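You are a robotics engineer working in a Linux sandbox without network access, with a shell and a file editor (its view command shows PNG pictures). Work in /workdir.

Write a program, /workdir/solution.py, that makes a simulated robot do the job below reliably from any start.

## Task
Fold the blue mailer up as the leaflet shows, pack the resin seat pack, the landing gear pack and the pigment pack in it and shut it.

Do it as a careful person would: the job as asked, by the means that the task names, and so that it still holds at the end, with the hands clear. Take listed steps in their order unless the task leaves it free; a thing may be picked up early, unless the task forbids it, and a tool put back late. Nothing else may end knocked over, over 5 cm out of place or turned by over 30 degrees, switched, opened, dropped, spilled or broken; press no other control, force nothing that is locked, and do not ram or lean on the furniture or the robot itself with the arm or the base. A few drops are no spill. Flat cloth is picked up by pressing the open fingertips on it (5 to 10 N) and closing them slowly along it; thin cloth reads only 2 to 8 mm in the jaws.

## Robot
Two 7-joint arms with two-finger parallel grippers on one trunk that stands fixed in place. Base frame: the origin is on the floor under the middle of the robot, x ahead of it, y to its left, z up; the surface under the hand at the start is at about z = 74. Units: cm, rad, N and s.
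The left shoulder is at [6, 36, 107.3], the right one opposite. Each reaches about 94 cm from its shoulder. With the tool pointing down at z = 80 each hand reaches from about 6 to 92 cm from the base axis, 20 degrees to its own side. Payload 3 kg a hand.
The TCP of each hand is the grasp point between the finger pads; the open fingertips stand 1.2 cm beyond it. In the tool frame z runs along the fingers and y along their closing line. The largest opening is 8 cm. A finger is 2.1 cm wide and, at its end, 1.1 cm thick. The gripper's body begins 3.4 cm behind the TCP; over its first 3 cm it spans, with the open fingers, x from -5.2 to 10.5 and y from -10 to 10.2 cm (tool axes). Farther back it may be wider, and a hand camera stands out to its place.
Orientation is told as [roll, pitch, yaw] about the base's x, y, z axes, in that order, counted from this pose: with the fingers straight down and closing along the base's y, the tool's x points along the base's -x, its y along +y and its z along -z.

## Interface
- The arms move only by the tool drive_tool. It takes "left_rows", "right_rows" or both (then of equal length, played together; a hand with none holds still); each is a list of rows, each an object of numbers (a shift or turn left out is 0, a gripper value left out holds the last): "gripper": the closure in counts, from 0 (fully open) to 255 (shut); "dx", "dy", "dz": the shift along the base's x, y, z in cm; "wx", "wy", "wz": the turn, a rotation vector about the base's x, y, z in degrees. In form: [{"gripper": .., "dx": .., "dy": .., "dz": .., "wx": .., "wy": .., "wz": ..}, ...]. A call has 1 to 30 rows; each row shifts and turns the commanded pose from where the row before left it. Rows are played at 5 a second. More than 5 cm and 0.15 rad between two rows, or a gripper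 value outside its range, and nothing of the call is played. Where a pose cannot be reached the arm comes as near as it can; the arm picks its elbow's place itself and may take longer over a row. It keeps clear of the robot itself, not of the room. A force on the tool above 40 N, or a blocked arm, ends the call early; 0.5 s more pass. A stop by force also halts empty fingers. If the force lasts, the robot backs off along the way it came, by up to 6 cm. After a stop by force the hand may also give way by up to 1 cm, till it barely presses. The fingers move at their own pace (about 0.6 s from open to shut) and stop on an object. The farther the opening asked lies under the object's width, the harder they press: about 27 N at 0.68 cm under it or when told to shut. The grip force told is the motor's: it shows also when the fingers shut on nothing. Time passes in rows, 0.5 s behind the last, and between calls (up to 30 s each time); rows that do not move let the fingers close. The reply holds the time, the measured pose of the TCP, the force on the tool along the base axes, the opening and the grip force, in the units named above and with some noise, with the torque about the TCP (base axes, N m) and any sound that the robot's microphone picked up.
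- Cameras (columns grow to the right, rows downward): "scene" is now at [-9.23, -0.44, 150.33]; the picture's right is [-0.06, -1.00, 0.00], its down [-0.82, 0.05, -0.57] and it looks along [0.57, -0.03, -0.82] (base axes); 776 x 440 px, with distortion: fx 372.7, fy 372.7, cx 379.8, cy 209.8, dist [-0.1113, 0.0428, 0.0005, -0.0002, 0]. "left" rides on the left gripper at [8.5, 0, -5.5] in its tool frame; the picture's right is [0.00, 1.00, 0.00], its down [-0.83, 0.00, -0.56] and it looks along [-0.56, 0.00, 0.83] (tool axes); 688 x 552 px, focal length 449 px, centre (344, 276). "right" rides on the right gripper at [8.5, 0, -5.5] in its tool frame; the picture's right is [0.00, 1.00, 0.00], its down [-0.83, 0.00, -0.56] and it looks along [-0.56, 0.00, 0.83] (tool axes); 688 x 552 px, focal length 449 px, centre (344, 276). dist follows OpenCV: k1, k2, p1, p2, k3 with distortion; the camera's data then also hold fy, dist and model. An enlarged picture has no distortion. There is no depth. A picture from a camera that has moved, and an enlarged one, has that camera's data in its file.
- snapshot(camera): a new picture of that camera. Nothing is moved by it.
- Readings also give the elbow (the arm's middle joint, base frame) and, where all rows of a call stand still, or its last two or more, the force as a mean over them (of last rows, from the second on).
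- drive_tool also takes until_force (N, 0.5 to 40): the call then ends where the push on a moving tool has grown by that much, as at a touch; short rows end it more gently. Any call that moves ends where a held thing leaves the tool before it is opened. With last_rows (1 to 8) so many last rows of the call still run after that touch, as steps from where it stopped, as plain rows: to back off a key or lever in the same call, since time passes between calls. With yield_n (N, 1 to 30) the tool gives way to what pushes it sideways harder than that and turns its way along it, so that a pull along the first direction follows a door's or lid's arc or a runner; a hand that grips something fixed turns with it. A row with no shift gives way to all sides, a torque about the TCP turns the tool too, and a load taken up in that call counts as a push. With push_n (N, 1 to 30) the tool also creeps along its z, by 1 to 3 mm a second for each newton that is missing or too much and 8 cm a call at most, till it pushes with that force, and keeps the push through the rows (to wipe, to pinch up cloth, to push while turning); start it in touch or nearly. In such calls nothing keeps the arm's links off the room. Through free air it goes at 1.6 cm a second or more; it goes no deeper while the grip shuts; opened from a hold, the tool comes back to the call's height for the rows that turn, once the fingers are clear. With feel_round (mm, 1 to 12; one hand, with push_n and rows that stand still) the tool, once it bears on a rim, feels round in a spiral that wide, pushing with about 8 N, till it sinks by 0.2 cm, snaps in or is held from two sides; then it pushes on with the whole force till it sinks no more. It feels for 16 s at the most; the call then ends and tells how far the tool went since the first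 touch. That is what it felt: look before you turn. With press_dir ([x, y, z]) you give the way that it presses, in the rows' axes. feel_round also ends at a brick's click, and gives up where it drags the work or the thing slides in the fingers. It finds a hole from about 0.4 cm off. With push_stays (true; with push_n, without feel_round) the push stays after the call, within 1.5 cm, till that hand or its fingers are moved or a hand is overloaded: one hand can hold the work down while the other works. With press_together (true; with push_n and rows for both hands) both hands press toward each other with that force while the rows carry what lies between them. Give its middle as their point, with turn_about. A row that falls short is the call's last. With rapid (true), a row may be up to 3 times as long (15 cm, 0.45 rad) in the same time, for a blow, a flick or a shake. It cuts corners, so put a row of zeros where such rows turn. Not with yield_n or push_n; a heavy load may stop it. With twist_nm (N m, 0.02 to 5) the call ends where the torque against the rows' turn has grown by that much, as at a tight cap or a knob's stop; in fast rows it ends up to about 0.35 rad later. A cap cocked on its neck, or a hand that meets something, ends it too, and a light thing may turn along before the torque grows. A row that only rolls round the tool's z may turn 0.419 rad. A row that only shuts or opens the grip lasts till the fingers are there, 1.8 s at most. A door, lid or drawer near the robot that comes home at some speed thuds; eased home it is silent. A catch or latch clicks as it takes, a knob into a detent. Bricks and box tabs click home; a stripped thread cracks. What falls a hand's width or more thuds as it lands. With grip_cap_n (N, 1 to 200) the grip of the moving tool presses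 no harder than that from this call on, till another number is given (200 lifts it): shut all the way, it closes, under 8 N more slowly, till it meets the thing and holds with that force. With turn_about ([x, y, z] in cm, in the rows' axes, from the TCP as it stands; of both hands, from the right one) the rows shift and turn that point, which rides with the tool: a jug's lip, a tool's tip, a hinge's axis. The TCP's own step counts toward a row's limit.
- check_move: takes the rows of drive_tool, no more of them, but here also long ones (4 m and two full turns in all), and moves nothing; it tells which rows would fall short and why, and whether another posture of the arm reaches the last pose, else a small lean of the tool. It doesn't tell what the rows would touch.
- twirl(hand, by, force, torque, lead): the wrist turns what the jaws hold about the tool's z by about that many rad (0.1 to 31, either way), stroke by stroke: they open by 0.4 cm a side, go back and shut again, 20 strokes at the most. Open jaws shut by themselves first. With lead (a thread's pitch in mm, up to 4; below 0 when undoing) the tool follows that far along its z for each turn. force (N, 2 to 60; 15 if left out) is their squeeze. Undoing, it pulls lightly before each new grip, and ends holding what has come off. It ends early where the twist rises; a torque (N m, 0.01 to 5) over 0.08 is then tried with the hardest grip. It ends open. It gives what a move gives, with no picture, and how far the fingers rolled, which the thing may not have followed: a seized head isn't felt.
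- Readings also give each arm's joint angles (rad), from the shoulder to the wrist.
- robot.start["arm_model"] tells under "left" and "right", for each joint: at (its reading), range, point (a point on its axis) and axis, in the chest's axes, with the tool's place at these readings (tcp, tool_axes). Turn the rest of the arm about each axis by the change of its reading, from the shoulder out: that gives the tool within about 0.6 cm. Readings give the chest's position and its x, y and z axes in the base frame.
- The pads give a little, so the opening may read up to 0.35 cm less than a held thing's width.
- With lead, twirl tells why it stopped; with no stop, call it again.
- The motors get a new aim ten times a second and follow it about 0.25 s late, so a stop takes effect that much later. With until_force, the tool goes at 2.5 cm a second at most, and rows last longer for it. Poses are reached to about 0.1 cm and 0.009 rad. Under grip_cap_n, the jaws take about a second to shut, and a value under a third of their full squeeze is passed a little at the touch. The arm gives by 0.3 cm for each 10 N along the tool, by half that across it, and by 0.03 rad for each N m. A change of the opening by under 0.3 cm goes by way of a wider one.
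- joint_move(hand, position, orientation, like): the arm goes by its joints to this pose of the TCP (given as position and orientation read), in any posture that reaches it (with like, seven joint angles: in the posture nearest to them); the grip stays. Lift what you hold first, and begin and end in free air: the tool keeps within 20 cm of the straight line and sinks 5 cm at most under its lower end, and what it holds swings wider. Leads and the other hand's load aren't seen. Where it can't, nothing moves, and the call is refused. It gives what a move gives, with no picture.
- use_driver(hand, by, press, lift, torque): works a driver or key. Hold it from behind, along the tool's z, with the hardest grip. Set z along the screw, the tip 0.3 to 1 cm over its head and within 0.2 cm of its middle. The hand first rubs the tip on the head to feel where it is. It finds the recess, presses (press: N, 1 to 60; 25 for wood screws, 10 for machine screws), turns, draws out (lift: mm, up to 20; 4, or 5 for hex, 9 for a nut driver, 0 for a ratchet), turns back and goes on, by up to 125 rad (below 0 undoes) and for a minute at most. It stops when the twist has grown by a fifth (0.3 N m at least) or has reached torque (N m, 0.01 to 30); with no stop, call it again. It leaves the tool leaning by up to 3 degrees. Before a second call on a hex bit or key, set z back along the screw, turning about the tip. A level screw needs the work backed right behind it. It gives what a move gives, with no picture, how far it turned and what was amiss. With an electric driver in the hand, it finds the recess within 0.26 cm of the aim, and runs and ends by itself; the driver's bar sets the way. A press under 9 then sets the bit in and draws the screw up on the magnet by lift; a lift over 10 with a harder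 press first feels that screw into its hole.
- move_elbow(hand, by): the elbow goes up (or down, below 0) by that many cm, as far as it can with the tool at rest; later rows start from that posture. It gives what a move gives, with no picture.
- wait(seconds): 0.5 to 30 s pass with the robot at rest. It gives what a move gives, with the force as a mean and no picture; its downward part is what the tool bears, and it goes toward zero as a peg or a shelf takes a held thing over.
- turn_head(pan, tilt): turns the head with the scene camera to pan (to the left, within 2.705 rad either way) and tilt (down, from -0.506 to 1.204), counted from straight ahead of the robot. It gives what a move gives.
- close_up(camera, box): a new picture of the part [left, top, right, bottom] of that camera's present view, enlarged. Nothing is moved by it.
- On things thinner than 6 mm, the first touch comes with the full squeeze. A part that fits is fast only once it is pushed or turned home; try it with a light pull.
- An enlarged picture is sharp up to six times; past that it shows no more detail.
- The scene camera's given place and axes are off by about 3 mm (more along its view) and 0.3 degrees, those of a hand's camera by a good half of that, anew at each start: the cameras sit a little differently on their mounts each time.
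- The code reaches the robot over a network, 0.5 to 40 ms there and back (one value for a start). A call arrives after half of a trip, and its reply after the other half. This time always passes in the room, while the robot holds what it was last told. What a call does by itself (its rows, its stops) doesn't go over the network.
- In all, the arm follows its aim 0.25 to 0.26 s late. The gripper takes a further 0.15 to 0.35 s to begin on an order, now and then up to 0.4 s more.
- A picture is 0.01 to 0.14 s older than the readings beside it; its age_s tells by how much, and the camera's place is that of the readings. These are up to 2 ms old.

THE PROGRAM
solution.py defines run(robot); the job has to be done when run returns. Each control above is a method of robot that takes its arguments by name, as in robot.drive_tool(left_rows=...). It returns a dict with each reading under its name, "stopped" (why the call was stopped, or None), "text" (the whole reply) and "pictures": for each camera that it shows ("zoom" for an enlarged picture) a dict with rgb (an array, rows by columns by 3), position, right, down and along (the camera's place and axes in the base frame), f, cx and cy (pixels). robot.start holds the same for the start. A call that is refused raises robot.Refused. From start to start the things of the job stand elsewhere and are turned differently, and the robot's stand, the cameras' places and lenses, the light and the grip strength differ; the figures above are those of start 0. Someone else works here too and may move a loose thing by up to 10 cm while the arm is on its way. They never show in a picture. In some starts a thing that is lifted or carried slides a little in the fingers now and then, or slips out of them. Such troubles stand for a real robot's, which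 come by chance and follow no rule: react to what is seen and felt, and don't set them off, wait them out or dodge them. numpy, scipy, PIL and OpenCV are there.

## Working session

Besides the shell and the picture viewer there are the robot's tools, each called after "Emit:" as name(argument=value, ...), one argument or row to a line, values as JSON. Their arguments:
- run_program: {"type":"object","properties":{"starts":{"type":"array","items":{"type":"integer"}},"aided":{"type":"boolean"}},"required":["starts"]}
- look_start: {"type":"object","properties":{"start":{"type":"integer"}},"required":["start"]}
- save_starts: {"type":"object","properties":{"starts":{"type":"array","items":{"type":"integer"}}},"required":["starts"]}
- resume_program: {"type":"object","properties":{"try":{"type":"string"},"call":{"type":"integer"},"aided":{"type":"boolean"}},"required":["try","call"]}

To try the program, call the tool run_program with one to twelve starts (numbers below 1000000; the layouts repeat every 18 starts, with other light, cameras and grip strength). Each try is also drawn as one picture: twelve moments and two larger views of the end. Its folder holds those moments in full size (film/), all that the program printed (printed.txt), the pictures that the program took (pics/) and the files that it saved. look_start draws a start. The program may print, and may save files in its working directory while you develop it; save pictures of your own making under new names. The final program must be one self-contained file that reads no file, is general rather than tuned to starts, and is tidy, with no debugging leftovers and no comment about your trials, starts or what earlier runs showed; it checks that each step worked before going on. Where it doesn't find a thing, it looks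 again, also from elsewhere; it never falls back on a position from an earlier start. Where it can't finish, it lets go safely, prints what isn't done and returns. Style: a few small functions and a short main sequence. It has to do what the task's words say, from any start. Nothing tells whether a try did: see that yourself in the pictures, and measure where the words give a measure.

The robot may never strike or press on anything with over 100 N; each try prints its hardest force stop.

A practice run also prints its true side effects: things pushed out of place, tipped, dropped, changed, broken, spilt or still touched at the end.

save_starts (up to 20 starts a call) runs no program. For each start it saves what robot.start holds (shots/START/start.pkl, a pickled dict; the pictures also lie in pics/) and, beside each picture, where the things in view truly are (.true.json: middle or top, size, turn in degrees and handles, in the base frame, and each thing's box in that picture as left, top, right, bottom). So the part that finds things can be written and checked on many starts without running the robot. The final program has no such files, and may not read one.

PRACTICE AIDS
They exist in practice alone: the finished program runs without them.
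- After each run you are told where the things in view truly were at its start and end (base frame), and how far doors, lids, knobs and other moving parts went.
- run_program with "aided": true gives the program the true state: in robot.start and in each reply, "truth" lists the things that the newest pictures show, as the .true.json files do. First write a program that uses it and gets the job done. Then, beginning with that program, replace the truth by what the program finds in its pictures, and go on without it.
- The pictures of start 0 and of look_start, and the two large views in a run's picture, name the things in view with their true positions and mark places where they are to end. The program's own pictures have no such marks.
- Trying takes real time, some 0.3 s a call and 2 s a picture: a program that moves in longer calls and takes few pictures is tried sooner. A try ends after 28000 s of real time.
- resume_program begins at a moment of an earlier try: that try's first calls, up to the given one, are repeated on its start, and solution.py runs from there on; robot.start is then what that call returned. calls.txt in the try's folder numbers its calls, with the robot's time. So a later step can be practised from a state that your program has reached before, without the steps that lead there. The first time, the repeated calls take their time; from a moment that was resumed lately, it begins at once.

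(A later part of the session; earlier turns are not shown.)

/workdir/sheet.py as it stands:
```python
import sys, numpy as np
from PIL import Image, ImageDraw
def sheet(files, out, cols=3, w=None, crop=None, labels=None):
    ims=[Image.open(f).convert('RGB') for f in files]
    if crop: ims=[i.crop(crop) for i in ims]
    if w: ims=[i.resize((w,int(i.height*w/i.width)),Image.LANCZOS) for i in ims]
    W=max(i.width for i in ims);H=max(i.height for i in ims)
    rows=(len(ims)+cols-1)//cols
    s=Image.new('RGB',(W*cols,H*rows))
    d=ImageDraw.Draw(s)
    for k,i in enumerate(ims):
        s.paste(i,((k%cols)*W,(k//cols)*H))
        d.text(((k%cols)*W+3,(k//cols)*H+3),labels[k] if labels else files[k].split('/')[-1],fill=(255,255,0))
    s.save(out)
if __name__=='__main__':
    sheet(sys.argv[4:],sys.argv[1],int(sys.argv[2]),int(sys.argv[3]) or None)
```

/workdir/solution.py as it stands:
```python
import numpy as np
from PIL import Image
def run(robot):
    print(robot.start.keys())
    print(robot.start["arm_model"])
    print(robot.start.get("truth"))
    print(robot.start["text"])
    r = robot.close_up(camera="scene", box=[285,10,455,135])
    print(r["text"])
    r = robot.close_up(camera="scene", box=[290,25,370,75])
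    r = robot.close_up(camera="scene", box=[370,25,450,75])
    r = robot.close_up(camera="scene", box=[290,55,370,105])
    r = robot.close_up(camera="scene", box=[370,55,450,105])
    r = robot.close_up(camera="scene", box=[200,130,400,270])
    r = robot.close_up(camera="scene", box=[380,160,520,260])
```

View /workdir/pics/all.png

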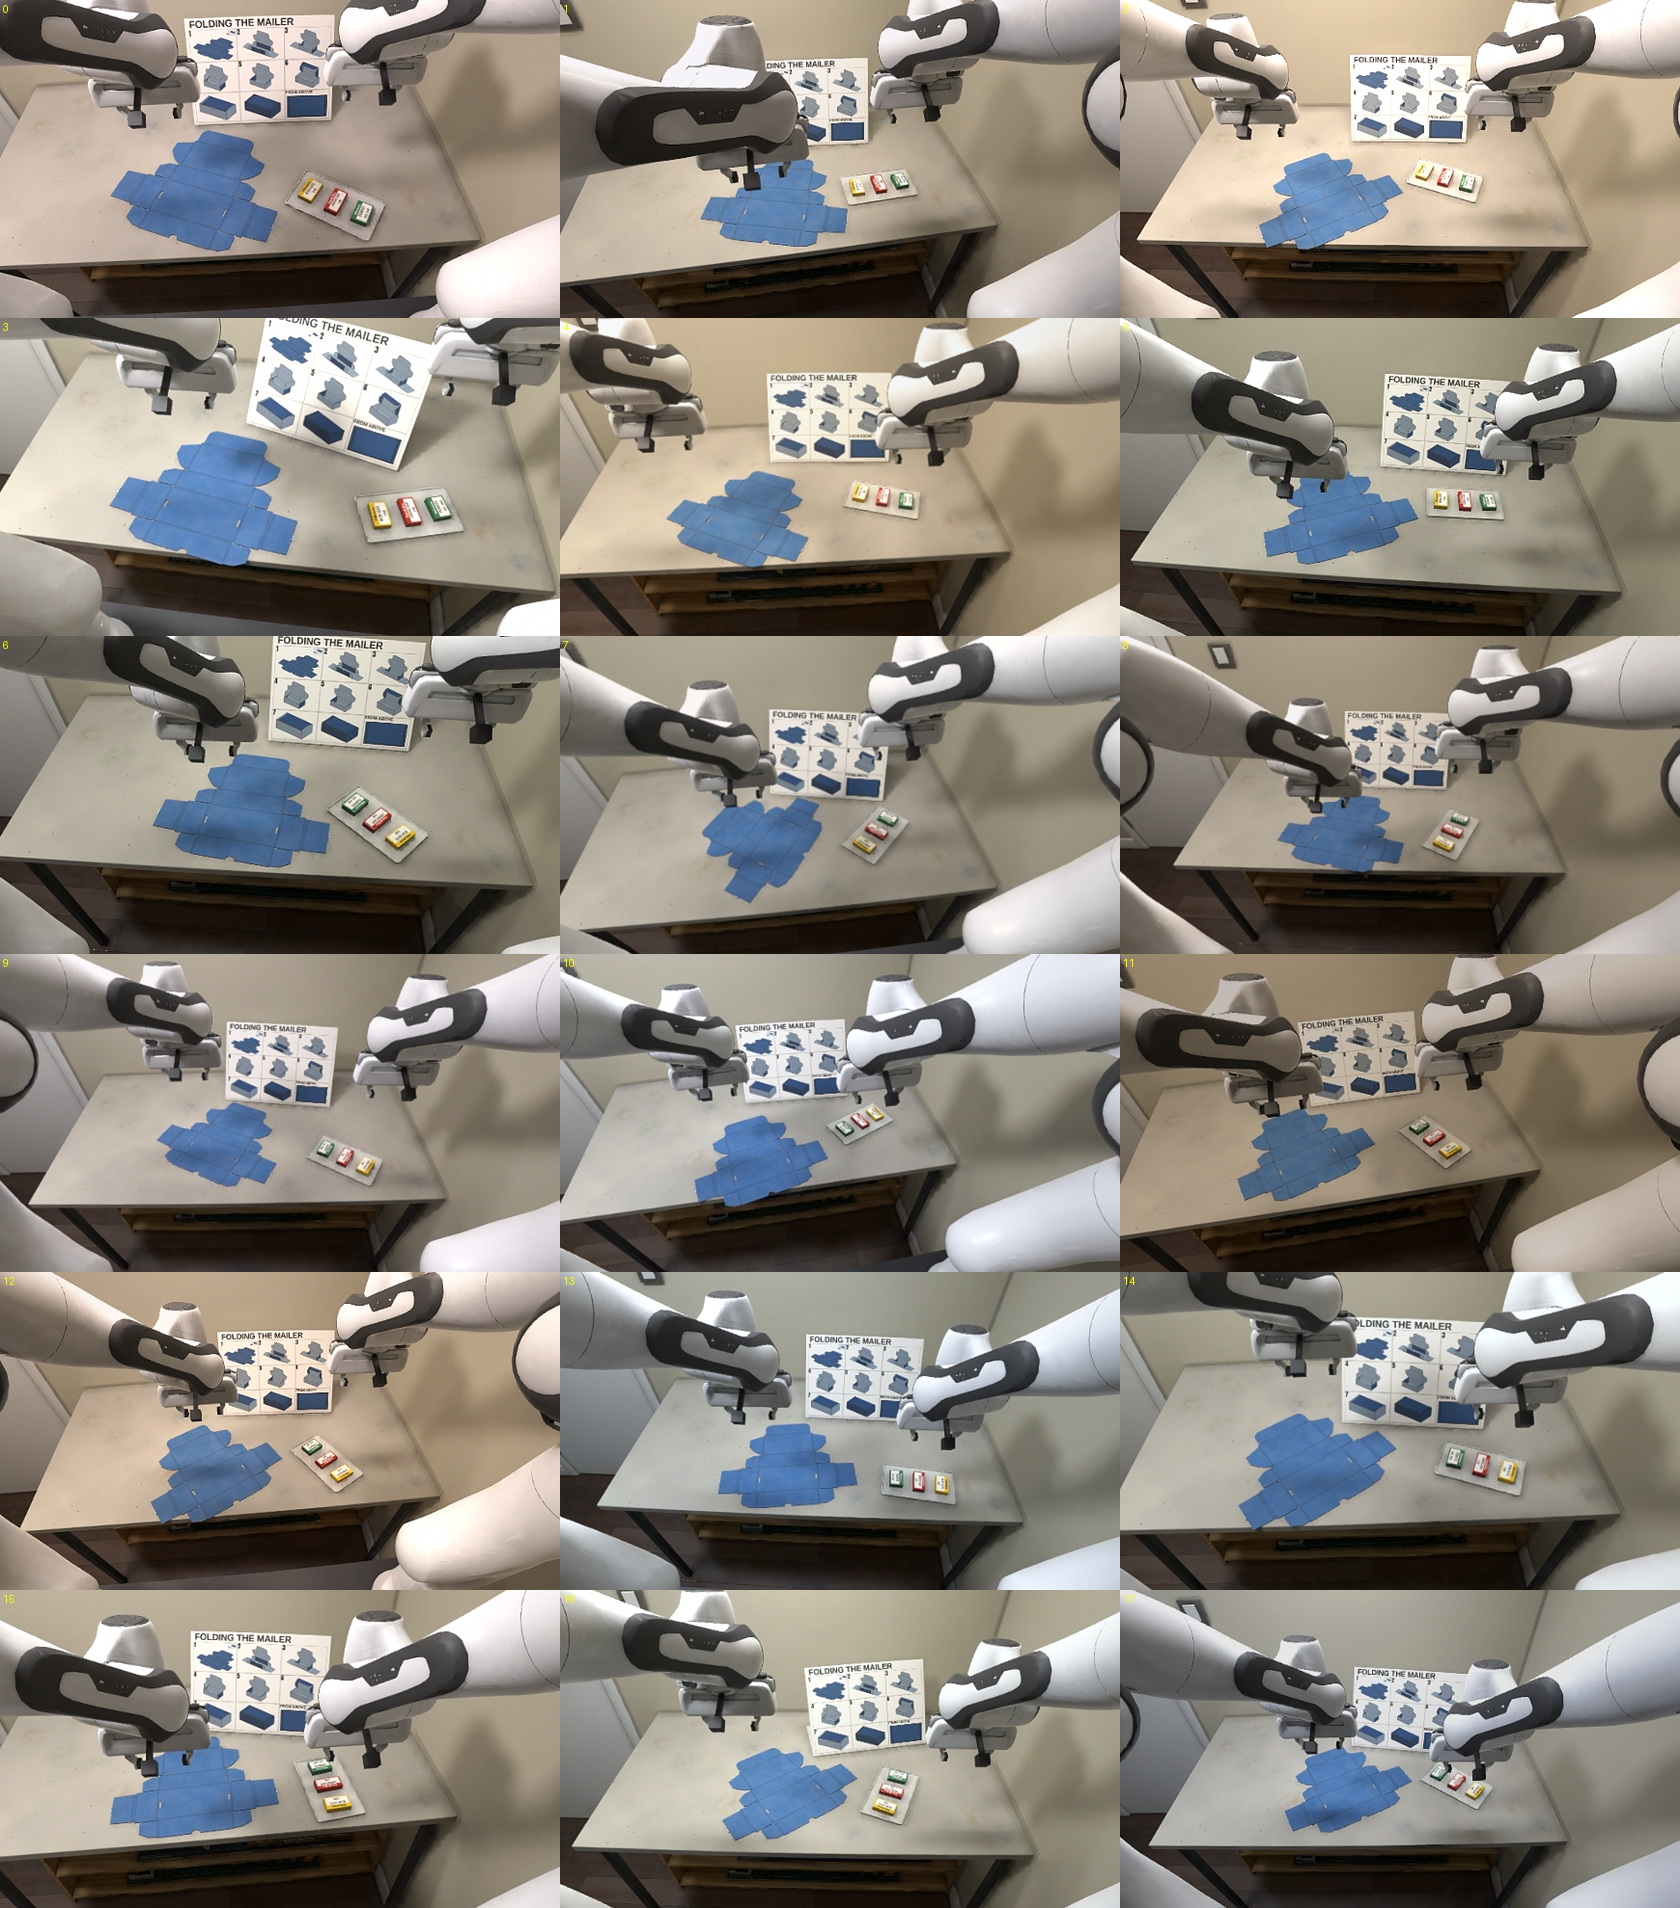

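```bash
cd /workdir; python3 -c "
from sheet import sheet
sheet([f'runs/002_start0/pics/00{i}_zoom.png' for i in (2,3,4,5)],'pics/leaf.png',2)
"; cat shots/0/pics/000_scene.true.json | head -c 1500; python3 - <<'EOF'
import pickle
for i in range(18):
    s=pickle.load(open(f'/workdir/shots/{i}/start.pkl','rb'))
    p=s['pictures']['scene']
    print(i,s['left_position'],s['right_position'],s['chest position'],s['head pan, tilt'],p['position'],p['rgb'].shape,p['f'], s['pictures']['left']['f'])
print({k:v for k,v in p.items() if k!='rgb'})
EOF
```

```text
{"time_s": 0.0, "things": [{"name": "blue mailer", "centre": [44.9, 16.3, 74.1], "size": [19.6, 10.3, 0.3], "yaw": -112.0, "tilt": 0, "foot_top_z": [74.0, 74.3], "box": [254, 185, 343, 240]}, {"name": "resin seat pack", "centre": [46.3, -14.7, 75.2], "size": [6.6, 4.0, 1.6], "yaw": -36.0, "tilt": 0, "foot_top_z": [74.4, 76.0], "box": [408, 184, 435, 212]}, {"name": "blue mailer inside", "top": [45.2, 16.1, 74.3], "size": [15.2, 7.6], "yaw": -112.0}, {"name": "landing gear pack", "centre": [42.4, -20.7, 75.2], "size": [7.2, 3.6, 1.6], "yaw": -33.0, "tilt": 0, "foot_top_z": [74.4, 76.0], "box": [435, 194, 460, 224]}, {"name": "pigment pack", "centre": [38.5, -26.7, 75.2], "size": [6.0, 4.2, 1.6], "yaw": -30.0, "tilt": 0, "foot_top_z": [74.4, 76.0], "box": [463, 208, 487, 236]}, {"name": "blue mailer back wall", "centre": [52.4, 13.3, 74.1], "moves": "turns", "axis": [-0.37, -0.93, 0.0], "pivot": [49.6, 14.4, 74.1], "now": -0.0, "shut_open": [90.0, 0.0], "box": [274, 170, 350, 205]}, {"name": "blue mailer left outer wall", "centre": [49.6, 28.1, 74.1], "moves": "turns", "axis": [0.93, -0.37, 0.0], "pivot": [48.6, 25.4, 74.1], "now": -0.0, "shut_open": [90.0, 0.0], "box": [234, 180, 273, 217]}, {"name": "spares tray", "centre":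 [42.4, -20.7, 74.4], "size": [13.0, 23.0, 0.8], "yaw": -33.0, "tilt": 0, "foot_top_z": [74.0, 74.8], "box": [395, 176, 499, 250]}, {"name": "blue mailer left back ear", "centre": [56.6, 24.2, 74.1], "handles": [[56.9, 25.9, 74.1]], "moves": "turns", "axis"0 [47.84, 19.33, 102.07] [51.67, -25.4, 101.68] [0.0, -0.0, 107.27] [-0.061, 0.963] [ -9.23  -0.44 150.33] (440, 776, 3) 372.7 448.7
1 [40.77, 4.87, 107.79] [55.01, -30.71, 107.71] [-0.01, 0.02, 107.3] [-0.159, 0.829] [ -8.57  -1.26 151.36] (440, 776, 3) 348.6 448.7
2 [59.74, 33.47, 101.03] [59.15, -25.76, 104.26] [0.01, 0.01, 107.3] [0.007, 0.841] [-8.5400e+00  5.0000e-02  1.5126e+02] (440, 776, 3) 349.6 448.7
3 [45.98, 23.62, 102.44] [50.77, -28.06, 106.2] [-0.0, -0.01, 107.29] [0.12, 0.983] [ -9.38   0.85 150.19] (440, 776, 3) 412.3 448.7
4 [61.69, 32.51, 105.1] [54.97, -24.54, 103.68] [-0.01, -0.02, 107.32] [-0.066, 0.815] [ -8.42  -0.53 151.47] (440, 776, 3) 368.4 448.7
5 [49.32, 23.33, 100.08] [59.4, -24.94, 99.54] [-0.01, -0.02, 107.29] [0.073, 0.813] [ -8.42   0.58 151.48] (440, 776, 3) 380.3 448.7
6 [53.6, 18.25, 97.67] [50.72, -27.5, 107.0] [-0.0, 0.0, 107.3] [0.075, 0.915] [ -8.95   0.56 150.69] (440, 776, 3) 405.8 448.7
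7 [50.6, 15.4, 99.1] [52.81, -24.77, 106.63] [0.02, 0.01, 107.29] [-0.113, 0.885] [ -8.82  -0.87 150.92] (440, 776, 3) 311.7 448.7
8 [53.94, 19.1, 98.02] [57.01, -19.34, 107.97] [0.01, -0.0, 107.3] [0.03, 0.819] [ -8.42   0.23 151.44] (440, 776, 3) 311.5 448.7
9 [61.46, 21.47, 104.28] [53.2, -31.76, 104.1] [0.01, -0.01, 107.3] [-0.019, 0.859] [-8.6200e+00 -1.4000e-01  1.5112e+02] (440, 776, 3) 308.8 448.7
10 [60.62, 18.04, 101.47] [47.19, -23.41, 104.65] [-0.0, -0.01, 107.3] [-0.178, 0.867] [ -8.79  -1.37 151.06] (440, 776, 3) 304.3 448.7
11 [51.72, 11.54, 105.04] [51.2, -29.21, 106.1] [0.01, -0.0, 107.3] [-0.195, 0.843] [ -8.7   -1.53 151.24] (440, 776, 3) 335.8 448.7
12 [54.18, 11.21, 97.67] [54.88, -32.18, 104.29] [-0.01, -0.01, 107.32] [-0.099, 0.927] [ -9.04  -0.73 150.6 ] (440, 776, 3) 303.9 448.7
13 [50.15, 21.85, 102.6] [49.55, -23.51, 97.58] [0.01, 0.01, 107.29] [0.044, 0.876] [ -8.72   0.33 150.99] (440, 776, 3) 318.6 448.7
14 [57.27, 13.87, 105.97] [45.97, -24.46, 102.73] [0.01, -0.0, 107.32] [-0.038, 0.881] [ -8.74  -0.29 150.95] (440, 776, 3) 388.7 448.7
15 [50.06, 14.62, 100.13] [48.76, -23.32, 99.34] [-0.01, -0.02, 107.31] [-0.105, 0.822] [ -8.48  -0.83 151.41] (440, 776, 3) 406.5 448.7
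16 [54.93, 22.85, 108.14] [55.85, -31.12, 99.31] [-0.01, -0.0, 107.31] [0.016, 0.796] [-8.3200e+00  1.2000e-01  1.5161e+02] (440, 776, 3) 357.2 448.7
17 [54.94, 17.61, 100.19] [48.09, -20.66, 97.56] [0.01, -0.0, 107.31] [-0.009, 0.838] [-8.5200e+00 -7.0000e-02  1.5128e+02] (440, 776, 3) 312.6 448.7
{'position': array([-8.5200e+00, -7.0000e-02,  1.5128e+02]), 'right': array([-0.0091, -1.    ,  0.    ]), 'down': array([-0.7432,  0.0068, -0.669 ]), 'along': array([ 0.669 , -0.0061, -0.7432]), 'f': 312.6, 'cx': 379.8, 'cy': 209.8, 'fy': 312.6, 'dist': array([-0.1113,  0.0428,  0.0005, -0.0002,  0.    ]), 'model': 'radial', 'age_s': 0.016}
```

View /workdir/pics/leaf.png

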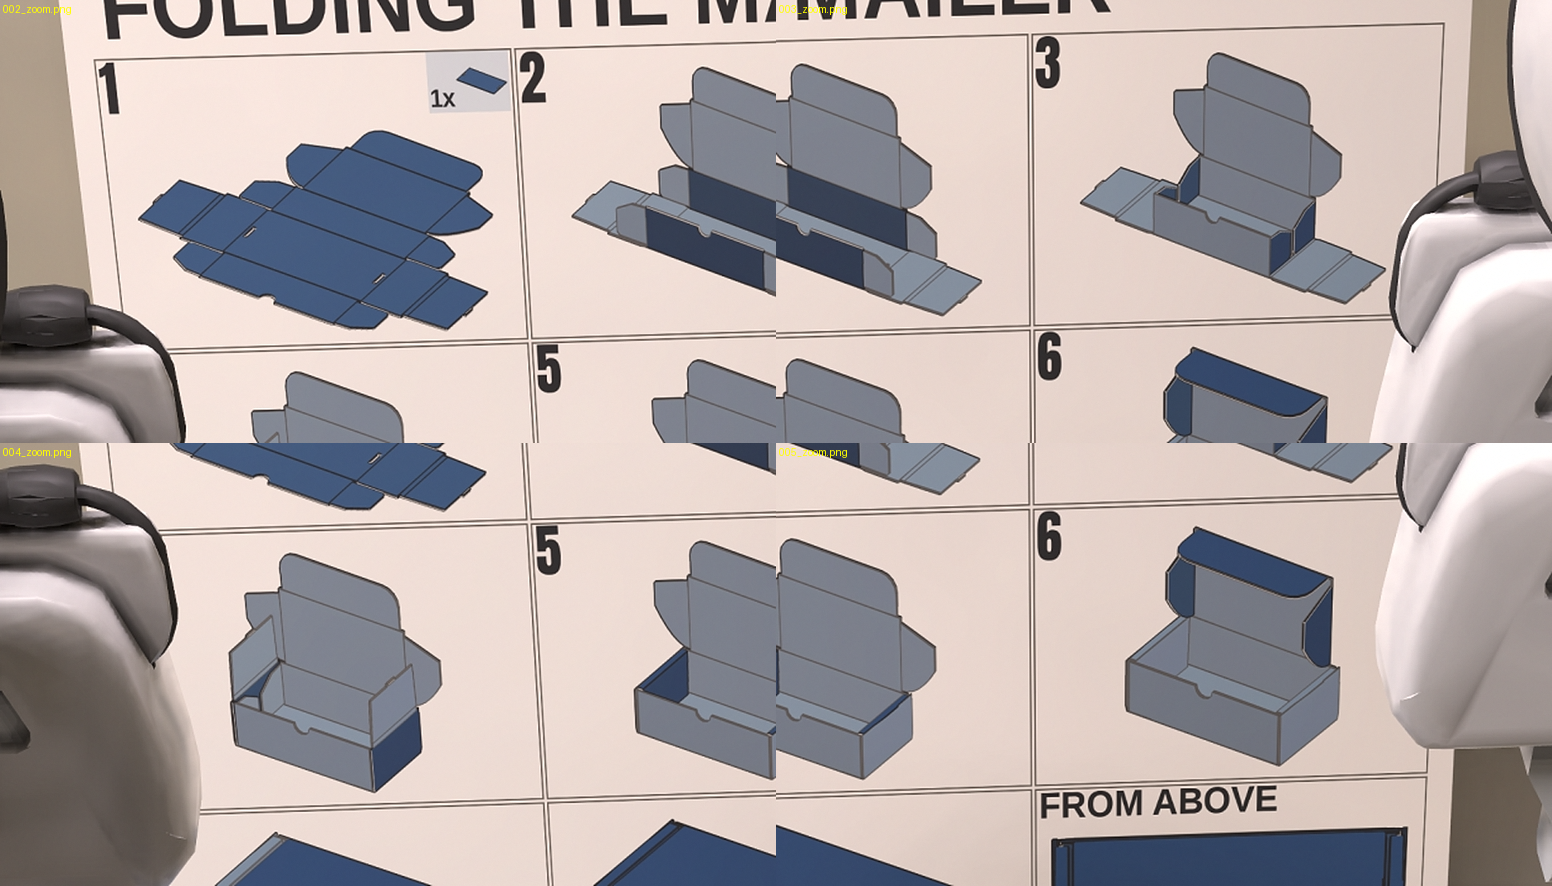

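```bash
mkdir -p /workdir/dev; cd /workdir; cat > dev/lib.py <<'EOF'
import numpy as np, cv2, time, pickle
from scipy.spatial.transform import Rotation as Rot
np.set_printoptions(precision=2, suppress=True, linewidth=160)
DOWN = np.diag([-1.0, 1.0, -1.0])
def A(*x): return np.array(x, float)
def unit(v): v=np.asarray(v,float); return v/np.linalg.norm(v)
def rot(axis, deg): return Rot.from_rotvec(unit(axis)*np.radians(deg)).as_matrix()
def RX(d): return rot([1,0,0],d)
def RY(d): return rot([0,1,0],d)
def RZ(d): return rot([0,0,1],d)
def frame(z, y):
    z=unit(z); y=np.asarray(y,float); y=unit(y-z*(y@z)); return np.column_stack([np.cross(y,z),y,z])
class Bot:
    def __init__(s, robot):
        s.r=robot; s.last=robot.start; s.n=0
        s.cmd={h:s.pose(h) for h in ('left','right')}
        s.truth={}
        s.note(robot.start)
    def note(s, r):
        if 'left_position' in r: s.last=r
        for t in r.get('truth') or []: s.truth[t['name']]=t
        return r
    def call(s,name,**k):
        s.n+=1
        return s.note(getattr(s.r,name)(**k))
    def pose(s,h):
        return np.array(s.last[h+'_position'],float), Rot.from_euler('xyz',s.last[h+'_orientation']).as_matrix()@DOWN
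    def force(s,h): return np.array(s.last[h+'_force'],float)
    def rows(s, paths, grip={}, step=3.0, turn=0.14):
        """paths: hand -> list of (p,R); equal lengths"""
        out={h:[] for h in paths}; cur={h:s.cmd[h] for h in paths}
        for k in range(len(next(iter(paths.values())))):
            d={h:(np.asarray(paths[h][k][0])-cur[h][0], Rot.from_matrix(paths[h][k][1]@cur[h][1].T).as_rotvec()) for h in paths}
            n=int(max(1,np.ceil(max(max(np.linalg.norm(a)/step,np.linalg.norm(b)/turn) for a,b in d.values()))))
            for h,(a,b) in d.items():
                for i in range(n):
                    row=dict(zip(('dx','dy','dz','wx','wy','wz'),map(float,[*(a/n),*np.degrees(b/n)])))
                    if h in grip: row['gripper']=grip[h]
                    out[h].append(row)
                cur[h]=(np.asarray(paths[h][k][0],float),paths[h][k][1])
        return out,cur
    def go(s, grip={}, step=3.0, turn=0.14, opts={}, **paths):
        paths={h:(p if isinstance(p,list) else [p]) for h,p in paths.items()}
        out,cur=s.rows(paths,grip,step,turn)
        n=len(next(iter(out.values())))
        for i in range(0,n,30):
            r=s.call('drive_tool',**{h+'_rows':out[h][i:i+30] for h in out},**opts)
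            if r['stopped']:
                print('  [%d] stopped:'%s.n,r['stopped'])
                for h in paths: s.cmd[h]=s.pose(h)
                return r
        s.cmd.update(cur)
        return r
    def angles(s):
        return {k.replace('blue mailer ',''):round(t['now']) for k,t in s.truth.items() if 'now' in t}
EOF
cat > dev/mk.sh <<'EOF'
#!/bin/bash
cd /workdir; cat "$@" > solution.py; python3 -m py_compile solution.py
EOF
chmod +x dev/mk.sh
cat > dev/e1.py <<'EOF'
def run(robot):
    b=Bot(robot)
    m=b.truth['blue mailer']; c=A(*m['centre']); c[2]=74; M=RZ(m['yaw']+90)
    t=time.time()
    R=M@RY(34)@DOWN
    def cam_at(x,y,z,R=R): return (c+M@A(x,y,z)-R@A(8.5,0,-5.5),R)
    r=b.go(left=cam_at(0,0,36)); print(r['text'], r['pictures'].keys(), time.time()-t)
    print(b.cmd['left'][0], b.pose('left')[0])
    for x,y,z in [(0,0,36),(0,14,20),(0,-14,20),(15,6,22),(15,-6,22)]:
        r=b.go(left=cam_at(x-2,y,z)); print(b.cmd['left'][0], b.pose('left')[0], r['pictures'].keys(), time.time()-t)
        r=b.call('snapshot',camera='left'); print(time.time()-t)
    print(r['text'])
    # hands look at each other
    PL=A(45,8,100); RL=DOWN
    Rr=frame([0,1,0],[1,0,0])
    b.go(left=(PL,RL),grip={'left':128})
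    Rr=RX(50)@RZ(90)@DOWN
    print(Rr)
    al=Rr@A(-.56,0,.83)
    r=b.go(right=(PL+A(0,0,3)-al*30-Rr@A(8.5,0,-5.5),Rr)); print(r['text'])
    b.call('snapshot',camera='right')
    b.go(left=(PL,RZ(90)@DOWN))
    b.call('snapshot',camera='right')
    b.call('snapshot',camera='scene')
EOF
dev/mk.sh dev/lib.py dev/e1.py
```

```text
(no output)
```

Emit:
run_program(
  starts=[13],
  aided=true,
)

```text
start 13: the program ran to its end; ended at 21 s after 17 calls; force stops 0; side effects: none; picture: runs/003_start13/film.png
truly, at the start (base frame, cm): blue mailer middle [53.3, 16.5, 74.1], turned -83.0 degrees; resin seat pack middle [51.8, -32.4, 75.2], turned 169.0 degrees; blue mailer inside top [53.7, 16.5, 74.3], turned -83.0 degrees; landing gear pack middle [52.7, -25.3, 75.2], turned 172.0 degrees; pigment pack middle [53.7, -18.2, 75.2], turned 175.0 degrees; spares tray middle [52.7, -25.3, 74.4], turned 172.0 degrees; blue mailer left outer wall middle [51.7, 29.1, 74.1], turned to -0.0 degrees (shut 90.0, open 0.0); blue mailer front wall middle [45.4, 15.4, 74.1], turned to 0.0 degrees (shut 90.0, open 0.0); blue mailer left front ear middle [44.0, 27.1, 74.1], turned to -0.0 degrees (shut 90.0, open 0.0); blue mailer left wall top middle [51.3, 32.3, 74.1], turned to -0.0 degrees (shut 90.0, open 0.0); blue mailer left back ear middle [59.7, 29.1, 74.1], turned to 0.0 degrees (shut 90.0, open 0.0); blue mailer back wall middle [61.3, 17.5, 74.1], turned to -0.0 degrees (shut 90.0, open 0.0); blue mailer left inner wall middle [50.9, 35.5, 74.1], turned to -0.0 degrees (shut 90.0, open 0.0); blue mailer right inner wall middle [55.8, -2.5, 74.1], turned to -0.0 degrees (shut 90.0, open 0.0); blue mailer right front ear middle [47.0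, 3.8, 74.1], turned to -0.0 degrees (shut 90.0, open 0.0); blue mailer right outer wall middle [55.0, 3.8, 74.1], turned to -0.0 degrees (shut 90.0, open 0.0)
truly, at the end (base frame, cm): blue mailer middle [53.3, 16.5, 74.1], turned -83.0 degrees; resin seat pack middle [51.8, -32.4, 75.2], turned 169.0 degrees; blue mailer inside top [53.7, 16.5, 74.3], turned -83.0 degrees; landing gear pack middle [52.7, -25.3, 75.2], turned 172.0 degrees; pigment pack middle [53.7, -18.2, 75.2], turned 175.0 degrees; blue mailer right front ear middle [47.0, 3.8, 74.1], turned to -0.0 degrees (shut 90.0, open 0.0); blue mailer front wall middle [45.4, 15.4, 74.1], turned to 0.0 degrees (shut 90.0, open 0.0); blue mailer right outer wall middle [55.0, 3.8, 74.1], turned to -0.0 degrees (shut 90.0, open 0.0); blue mailer right wall top middle [55.4, 0.6, 74.1], turned to -0.0 degrees (shut 90.0, open 0.0); blue mailer right inner wall middle [55.8, -2.5, 74.1], turned to -0.0 degrees (shut 90.0, open 0.0); blue mailer right back ear middle [62.7, 5.9, 74.1], turned to 0.0 degrees (shut 90.0, open 0.0); blue mailer back wall middle [61.3, 17.5, 74.1], turned to -0.0 degrees (shut 90.0, open 0.0); blue mailer left front ear middle [44.0, 27.1, 74.1], turned to -0.0 degrees (shut 90.0, open 0.0); blue mailer left outer wall middle [51.7, 29.1, 74.1], turned to -0.0 degrees (shut 90.0, open 0.0); blue mailer left wall top middle [51.3, 32.3, 74.1], turned to -0.0 degrees (shut 90.0, open 0.0); blue mailer right lid wing middle [70.6, 7.8, 74.1], turned to 0.0 degrees (shut 90.0, open 0.0)
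truly, parts that move: blue mailer left outer wall turns from 90 (shut) to 0 (open) degrees: -0 at the start, -0 to -0 on the way, -0 at the end; blue mailer front wall turns from 90 (shut) to 0 (open) degrees: 0 at the start, 0 to 0 on the way, 0 at the end; blue mailer left front ear turns from 90 (shut) to 0 (open) degrees: -0 at the start, -0 to -0 on the way, -0 at the end; blue mailer left wall top turns from 90 (shut) to 0 (open) degrees: -0 at the start, -0 to -0 on the way, -0 at the end; blue mailer left back ear turns from 90 (shut) to 0 (open) degrees: 0 at the start, 0 to 0 on the way, 0 at the end; blue mailer back wall turns from 90 (shut) to 0 (open) degrees: -0 at the start, -0 to -0 on the way, -0 at the end; blue mailer left inner wall turns from 90 (shut) to 0 (open) degrees: -0 at the start, -0 to -0 on the way, -0 at the end; blue mailer right inner wall turns from 90 (shut) to 0 (open) degrees: -0 at the start, -0 to -0 on the way, -0 at the end
time: 1.9
left_position: [57.36, 16.95, 100.66]
left_orientation: [0.003, 0.59, 0.122]
left_force: [-0.2, -0.1, -0.2]
left_ft_torque: [-0.01, 0.01, -0.01]
left_width: 8.04
left_gripper_force: 0.0
left_joint angles: [0.183, 0.403, 0.105, 1.658, 0.182, 1.63, 0.372]
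left_elbow: [25.6, 31.6, 133.32]
right_position: [49.57, -23.53, 97.57]
right_orientation: [0.0, 0.0, 0.0]
right_force: [-0.2, 0.3, -0.1]
right_ft_torque: [0.0, -0.01, 0.01]
right_width: 7.98
right_gripper_force: 0.1
right_joint angles: [0.173, -0.145, 0.106, 2.506, 0.021, 0.78, 0.264]
right_elbow: [9.24, -34.58, 140.11]
left joints allow a turn about the tool's z of: [4.189, -1.745]
chest position: [0.03, 0.01, 107.29]
chest axes: [[1.0, -0.0001, -0.0001], [0.0001, 1.0, 0.0], [0.0001, 0.0, 1.0]]
head pan, tilt: [0.044, 0.876] dict_keys([]) 1.021543025970459
[ 57.24  16.98 100.69] [ 57.36  16.95 100.66]
[ 55.26  16.74 100.69] [ 55.33  16.87 100.83] dict_keys([]) 1.79886794090271
2.563323974609375
[53.55 30.64 84.69] [53.52 30.73 84.85] dict_keys([]) 3.7677996158599854
4.447293519973755
[56.96  2.84 84.69] [56.98  2.88 84.72] dict_keys([]) 5.94706916809082
6.908993482589722
[69.41 24.52 86.69] [69.45 24.77 86.6 ] dict_keys([]) 8.100580215454102
8.797348022460938
[70.88 12.61 86.69] [70.93 12.66 86.74] dict_keys([]) 10.108076333999634
10.763319492340088
taken
[[-0.   -1.    0.  ]
 [-0.64  0.    0.77]
 [-0.77  0.   -0.64]]
time: 17.4
left_position: [45.04, 7.97, 100.03]
left_orientation: [-0.004, 0.0, -0.003]
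left_force: [-0.1, -0.5, 0.9]
left_ft_torque: [0.0, -0.02, -0.02]
left_width: 3.99
left_gripper_force: 0.0
left_joint angles: [0.319, -0.113, 0.3, 2.393, 0.047, 0.855, 0.583]
left_elbow: [9.12, 32.04, 139.49]
right_position: [44.91, -12.21, 109.21]
right_orientation: [-0.007, -0.869, 1.58]
right_force: [-0.4, -0.1, 0.0]
right_ft_torque: [-0.01, -0.01, -0.02]
right_width: 7.98
right_gripper_force: 0.0
right_joint angles: [0.812, -0.438, -0.454, 2.58, 0.897, 0.822, -1.801]
right_elbow: [4.06, -43.01, 139.1]
right joints allow a turn about the tool's z of: [4.014, -3.142]
chest position: [0.0, 0.01, 107.29]
chest axes: [[1.0, 0.0, 0.0001], [0.0, 1.0, 0.0], [-0.0001, 0.0, 1.0]]
head pan, tilt: [0.044, 0.876]
```

```bash
cd /workdir; ls runs/003_start13/pics; cat runs/003_start13/calls.txt | tr '\n' ';'; cat runs/003_start13/pics/*_left.json | tail -c 400; python3 -c "
from sheet import sheet
import glob
sheet(sorted(glob.glob('runs/003_start13/pics/*.png'))[3:],'pics/s.png',3,600)
"
```

```text
000_left.json
000_left.png
000_right.json
000_right.png
000_scene.json
000_scene.png
003_left.json
003_left.png
005_left.json
005_left.png
008_left.json
008_left.png
010_left.json
010_left.png
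012_left.json
012_left.png
016_right.json
016_right.png
019_right.json
019_right.png
020_scene.json
020_scene.png
1 1.9 s drive_tool;2 2.6 s drive_tool;3 2.7 s snapshot;4 4.8 s drive_tool;5 4.9 s snapshot;6 7.4 s drive_tool;7 7.4 s snapshot;8 9.8 s drive_tool;9 9.8 s snapshot;10 11.4 s drive_tool;11 11.4 s snapshot;12 14.2 s drive_tool;13 17.4 s drive_tool;14 17.4 s snapshot;15 20.6 s drive_tool;16 20.6 s snapshot;17 20.7 s snapshot;, "age_s": 0.034}{"position": [65.53, 24.22, 95.87], "right": [-0.1208, 0.9927, -0.001], "down": [0.9926, 0.1208, 0.0041], "along": [0.0042, -0.0005, -1.0], "f": 448.7, "cx": 344.0, "cy": 276.0, "age_s": 0.023}{"position": [66.98, 12.12, 96.03], "right": [-0.1205, 0.9927, 0.0004], "down": [0.9927, 0.1204, 0.0054], "along": [0.0054, 0.001, -1.0], "f": 448.7, "cx": 344.0, "cy": 276.0, "age_s": 0.03}
```

View /workdir/pics/s.png

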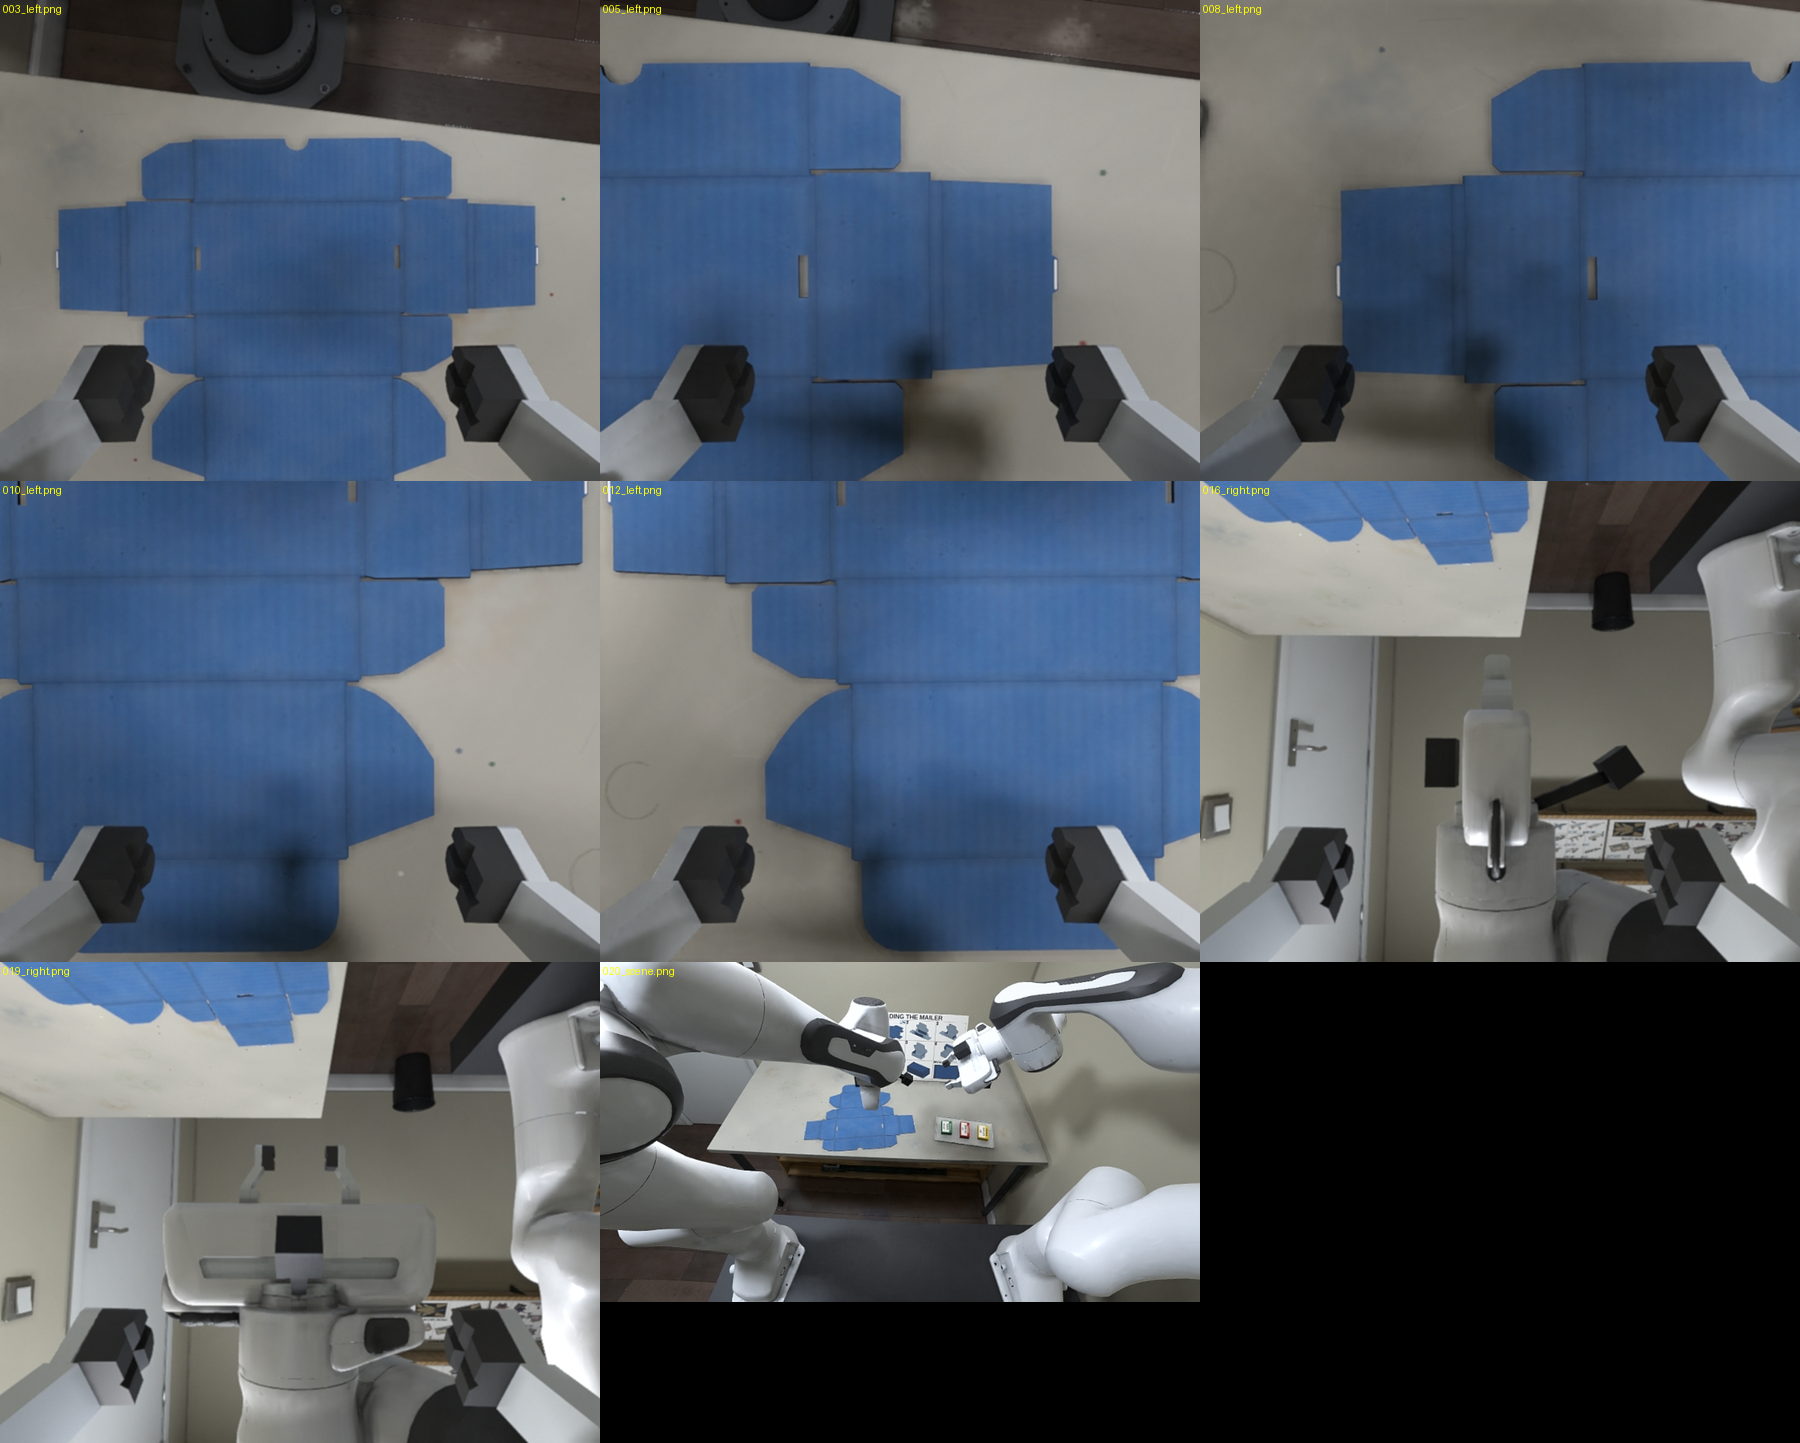

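```bash
cd /workdir; cat > dev/view.py <<'EOF'
import numpy as np, cv2, json
from PIL import Image
def load(f):
    p=json.load(open(f[:-4]+'.json')); p={k:(np.array(v) if isinstance(v,list) else v) for k,v in p.items()}
    p['rgb']=np.array(Image.open(f).convert('RGB')); return p
def project(p,P):
    d=np.asarray(P,float)-p['position']; z=d@p['along']; x=d@p['right']/z; y=d@p['down']/z
    if p.get('dist') is not None:
        k1,k2,p1,p2,k3=p['dist']; r=x*x+y*y; g=1+k1*r+k2*r*r+k3*r**3
        x,y=x*g+2*p1*x*y+p2*(r+2*x*x), y*g+p1*(r+2*y*y)+2*p2*x*y
    return np.stack([p['cx']+p['f']*x,p['cy']+p.get('fy',p['f'])*y],-1)
def rect(p,o,ex,ey,xr,yr,ppc,grid=True):
    xs=np.arange(xr[0],xr[1],1/ppc); ys=np.arange(yr[0],yr[1],1/ppc)
    P=np.asarray(o)+xs[None,:,None]*np.asarray(ex)+ys[:,None,None]*np.asarray(ey)
    uv=(project(p,P)-0.5).astype(np.float32)
    im=cv2.remap(p['rgb'],uv[...,0],uv[...,1],cv2.INTER_CUBIC)
    if grid:
        im=cv2.convertScaleAbs(im,alpha=1.4); ov=im.copy()
        for x in range(int(np.ceil(xr[0])),int(xr[1])+1):
            u=int(round((x-xr[0])*ppc)); cv2.line(ov,(u,0),(u,im.shape[0]),(255,255,0),1); cv2.putText(im,str(x),(u+2,12),0,0.4,(255,0,0),1);cv2.putText(ov,str(x),(u+2,12),0,0.4,(255,0,0),1)
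        for y in range(int(np.ceil(yr[0])),int(yr[1])+1):
            u=int(round((y-yr[0])*ppc)); cv2.line(ov,(0,u),(im.shape[1],u),(255,255,0),1); cv2.putText(im,str(y),(2,u-2),0,0.4,(255,0,0),1);cv2.putText(ov,str(y),(2,u-2),0,0.4,(255,0,0),1)
        im=cv2.addWeighted(im,.7,ov,.3,0)
    return im
EOF
python3 - <<'EOF'
import sys; sys.path.insert(0,'dev')
from view import *
a=np.radians(7); ex=np.array([np.cos(a),np.sin(a),0]); ey=np.array([-np.sin(a),np.cos(a),0]); o=[53.3,16.5,74.2]
d='runs/003_start13/pics/'
i1=rect(load(d+'005_left.png'),o,ey,ex,(6,24),(-12,6),50)
i2=rect(load(d+'010_left.png'),o,ey,ex,(0,16),(3,27.5),37)
H=max(i1.shape[0],i2.shape[0])
Image.fromarray(np.hstack([np.pad(i,((0,H-i.shape[0]),(0,0),(0,0))) for i in (i1,i2)])).save('pics/s.png')
p=load(d+'019_right.png'); i1=rect(p,[45,8,100],[1,0,0],[0,0,-1],(-12,12),(-18,3),35)
p=load(d+'016_right.png'); i2=rect(p,[45,8,100],[1,0,0],[0,0,-1],(-12,8),(-18,3),35)
Image.fromarray(np.hstack([i1,i2])).save('pics/s2.png')
import glob
for s in (13,):
    T={}
    for f in glob.glob(f'shots/{s}/pics/*.true.json'):
        for t in json.load(open(f))['things']: T[t['name']]=t
    for t in T.values():
        if 'pivot' in t:
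            L=lambda q:np.round([(np.array(q)-o)@ex,(np.array(q)-o)@ey],2)
            print(t['name'],'pivot',L(t['pivot']),'centre',L(t['centre']),[L(h) for h in t.get('handles',[])])
EOF
```

```text
blue mailer left outer wall pivot [-0.01  9.77] centre [-0.05 12.7 ] []
blue mailer front wall pivot [-5.15 -0.07] centre [-7.98 -0.13] []
blue mailer left front ear pivot [-8.12  9.36] centre [-7.94 11.65] [array([-7.63, 13.33])]
blue mailer left wall top pivot [-0.1  15.63] centre [-0.06 15.93] []
blue mailer left back ear pivot [8.12 9.48] centre [ 7.89 11.73] [array([ 7.5 , 13.49])]
blue mailer back wall pivot [ 5.14 -0.03] centre [8.06 0.02] []
blue mailer left inner wall pivot [-0.11 16.34] centre [-0.07 19.15] [array([-0.12, 21.17])]
blue mailer right inner wall pivot [  0.11 -16.34] centre [  0.17 -19.16] [array([  0.21, -21.28])]
blue mailer right front ear pivot [-8.03 -9.59] centre [ -7.8  -11.84] [array([ -7.4, -13.5])]
blue mailer right outer wall pivot [ 0.1  -9.89] centre [  0.14 -12.81] []
```

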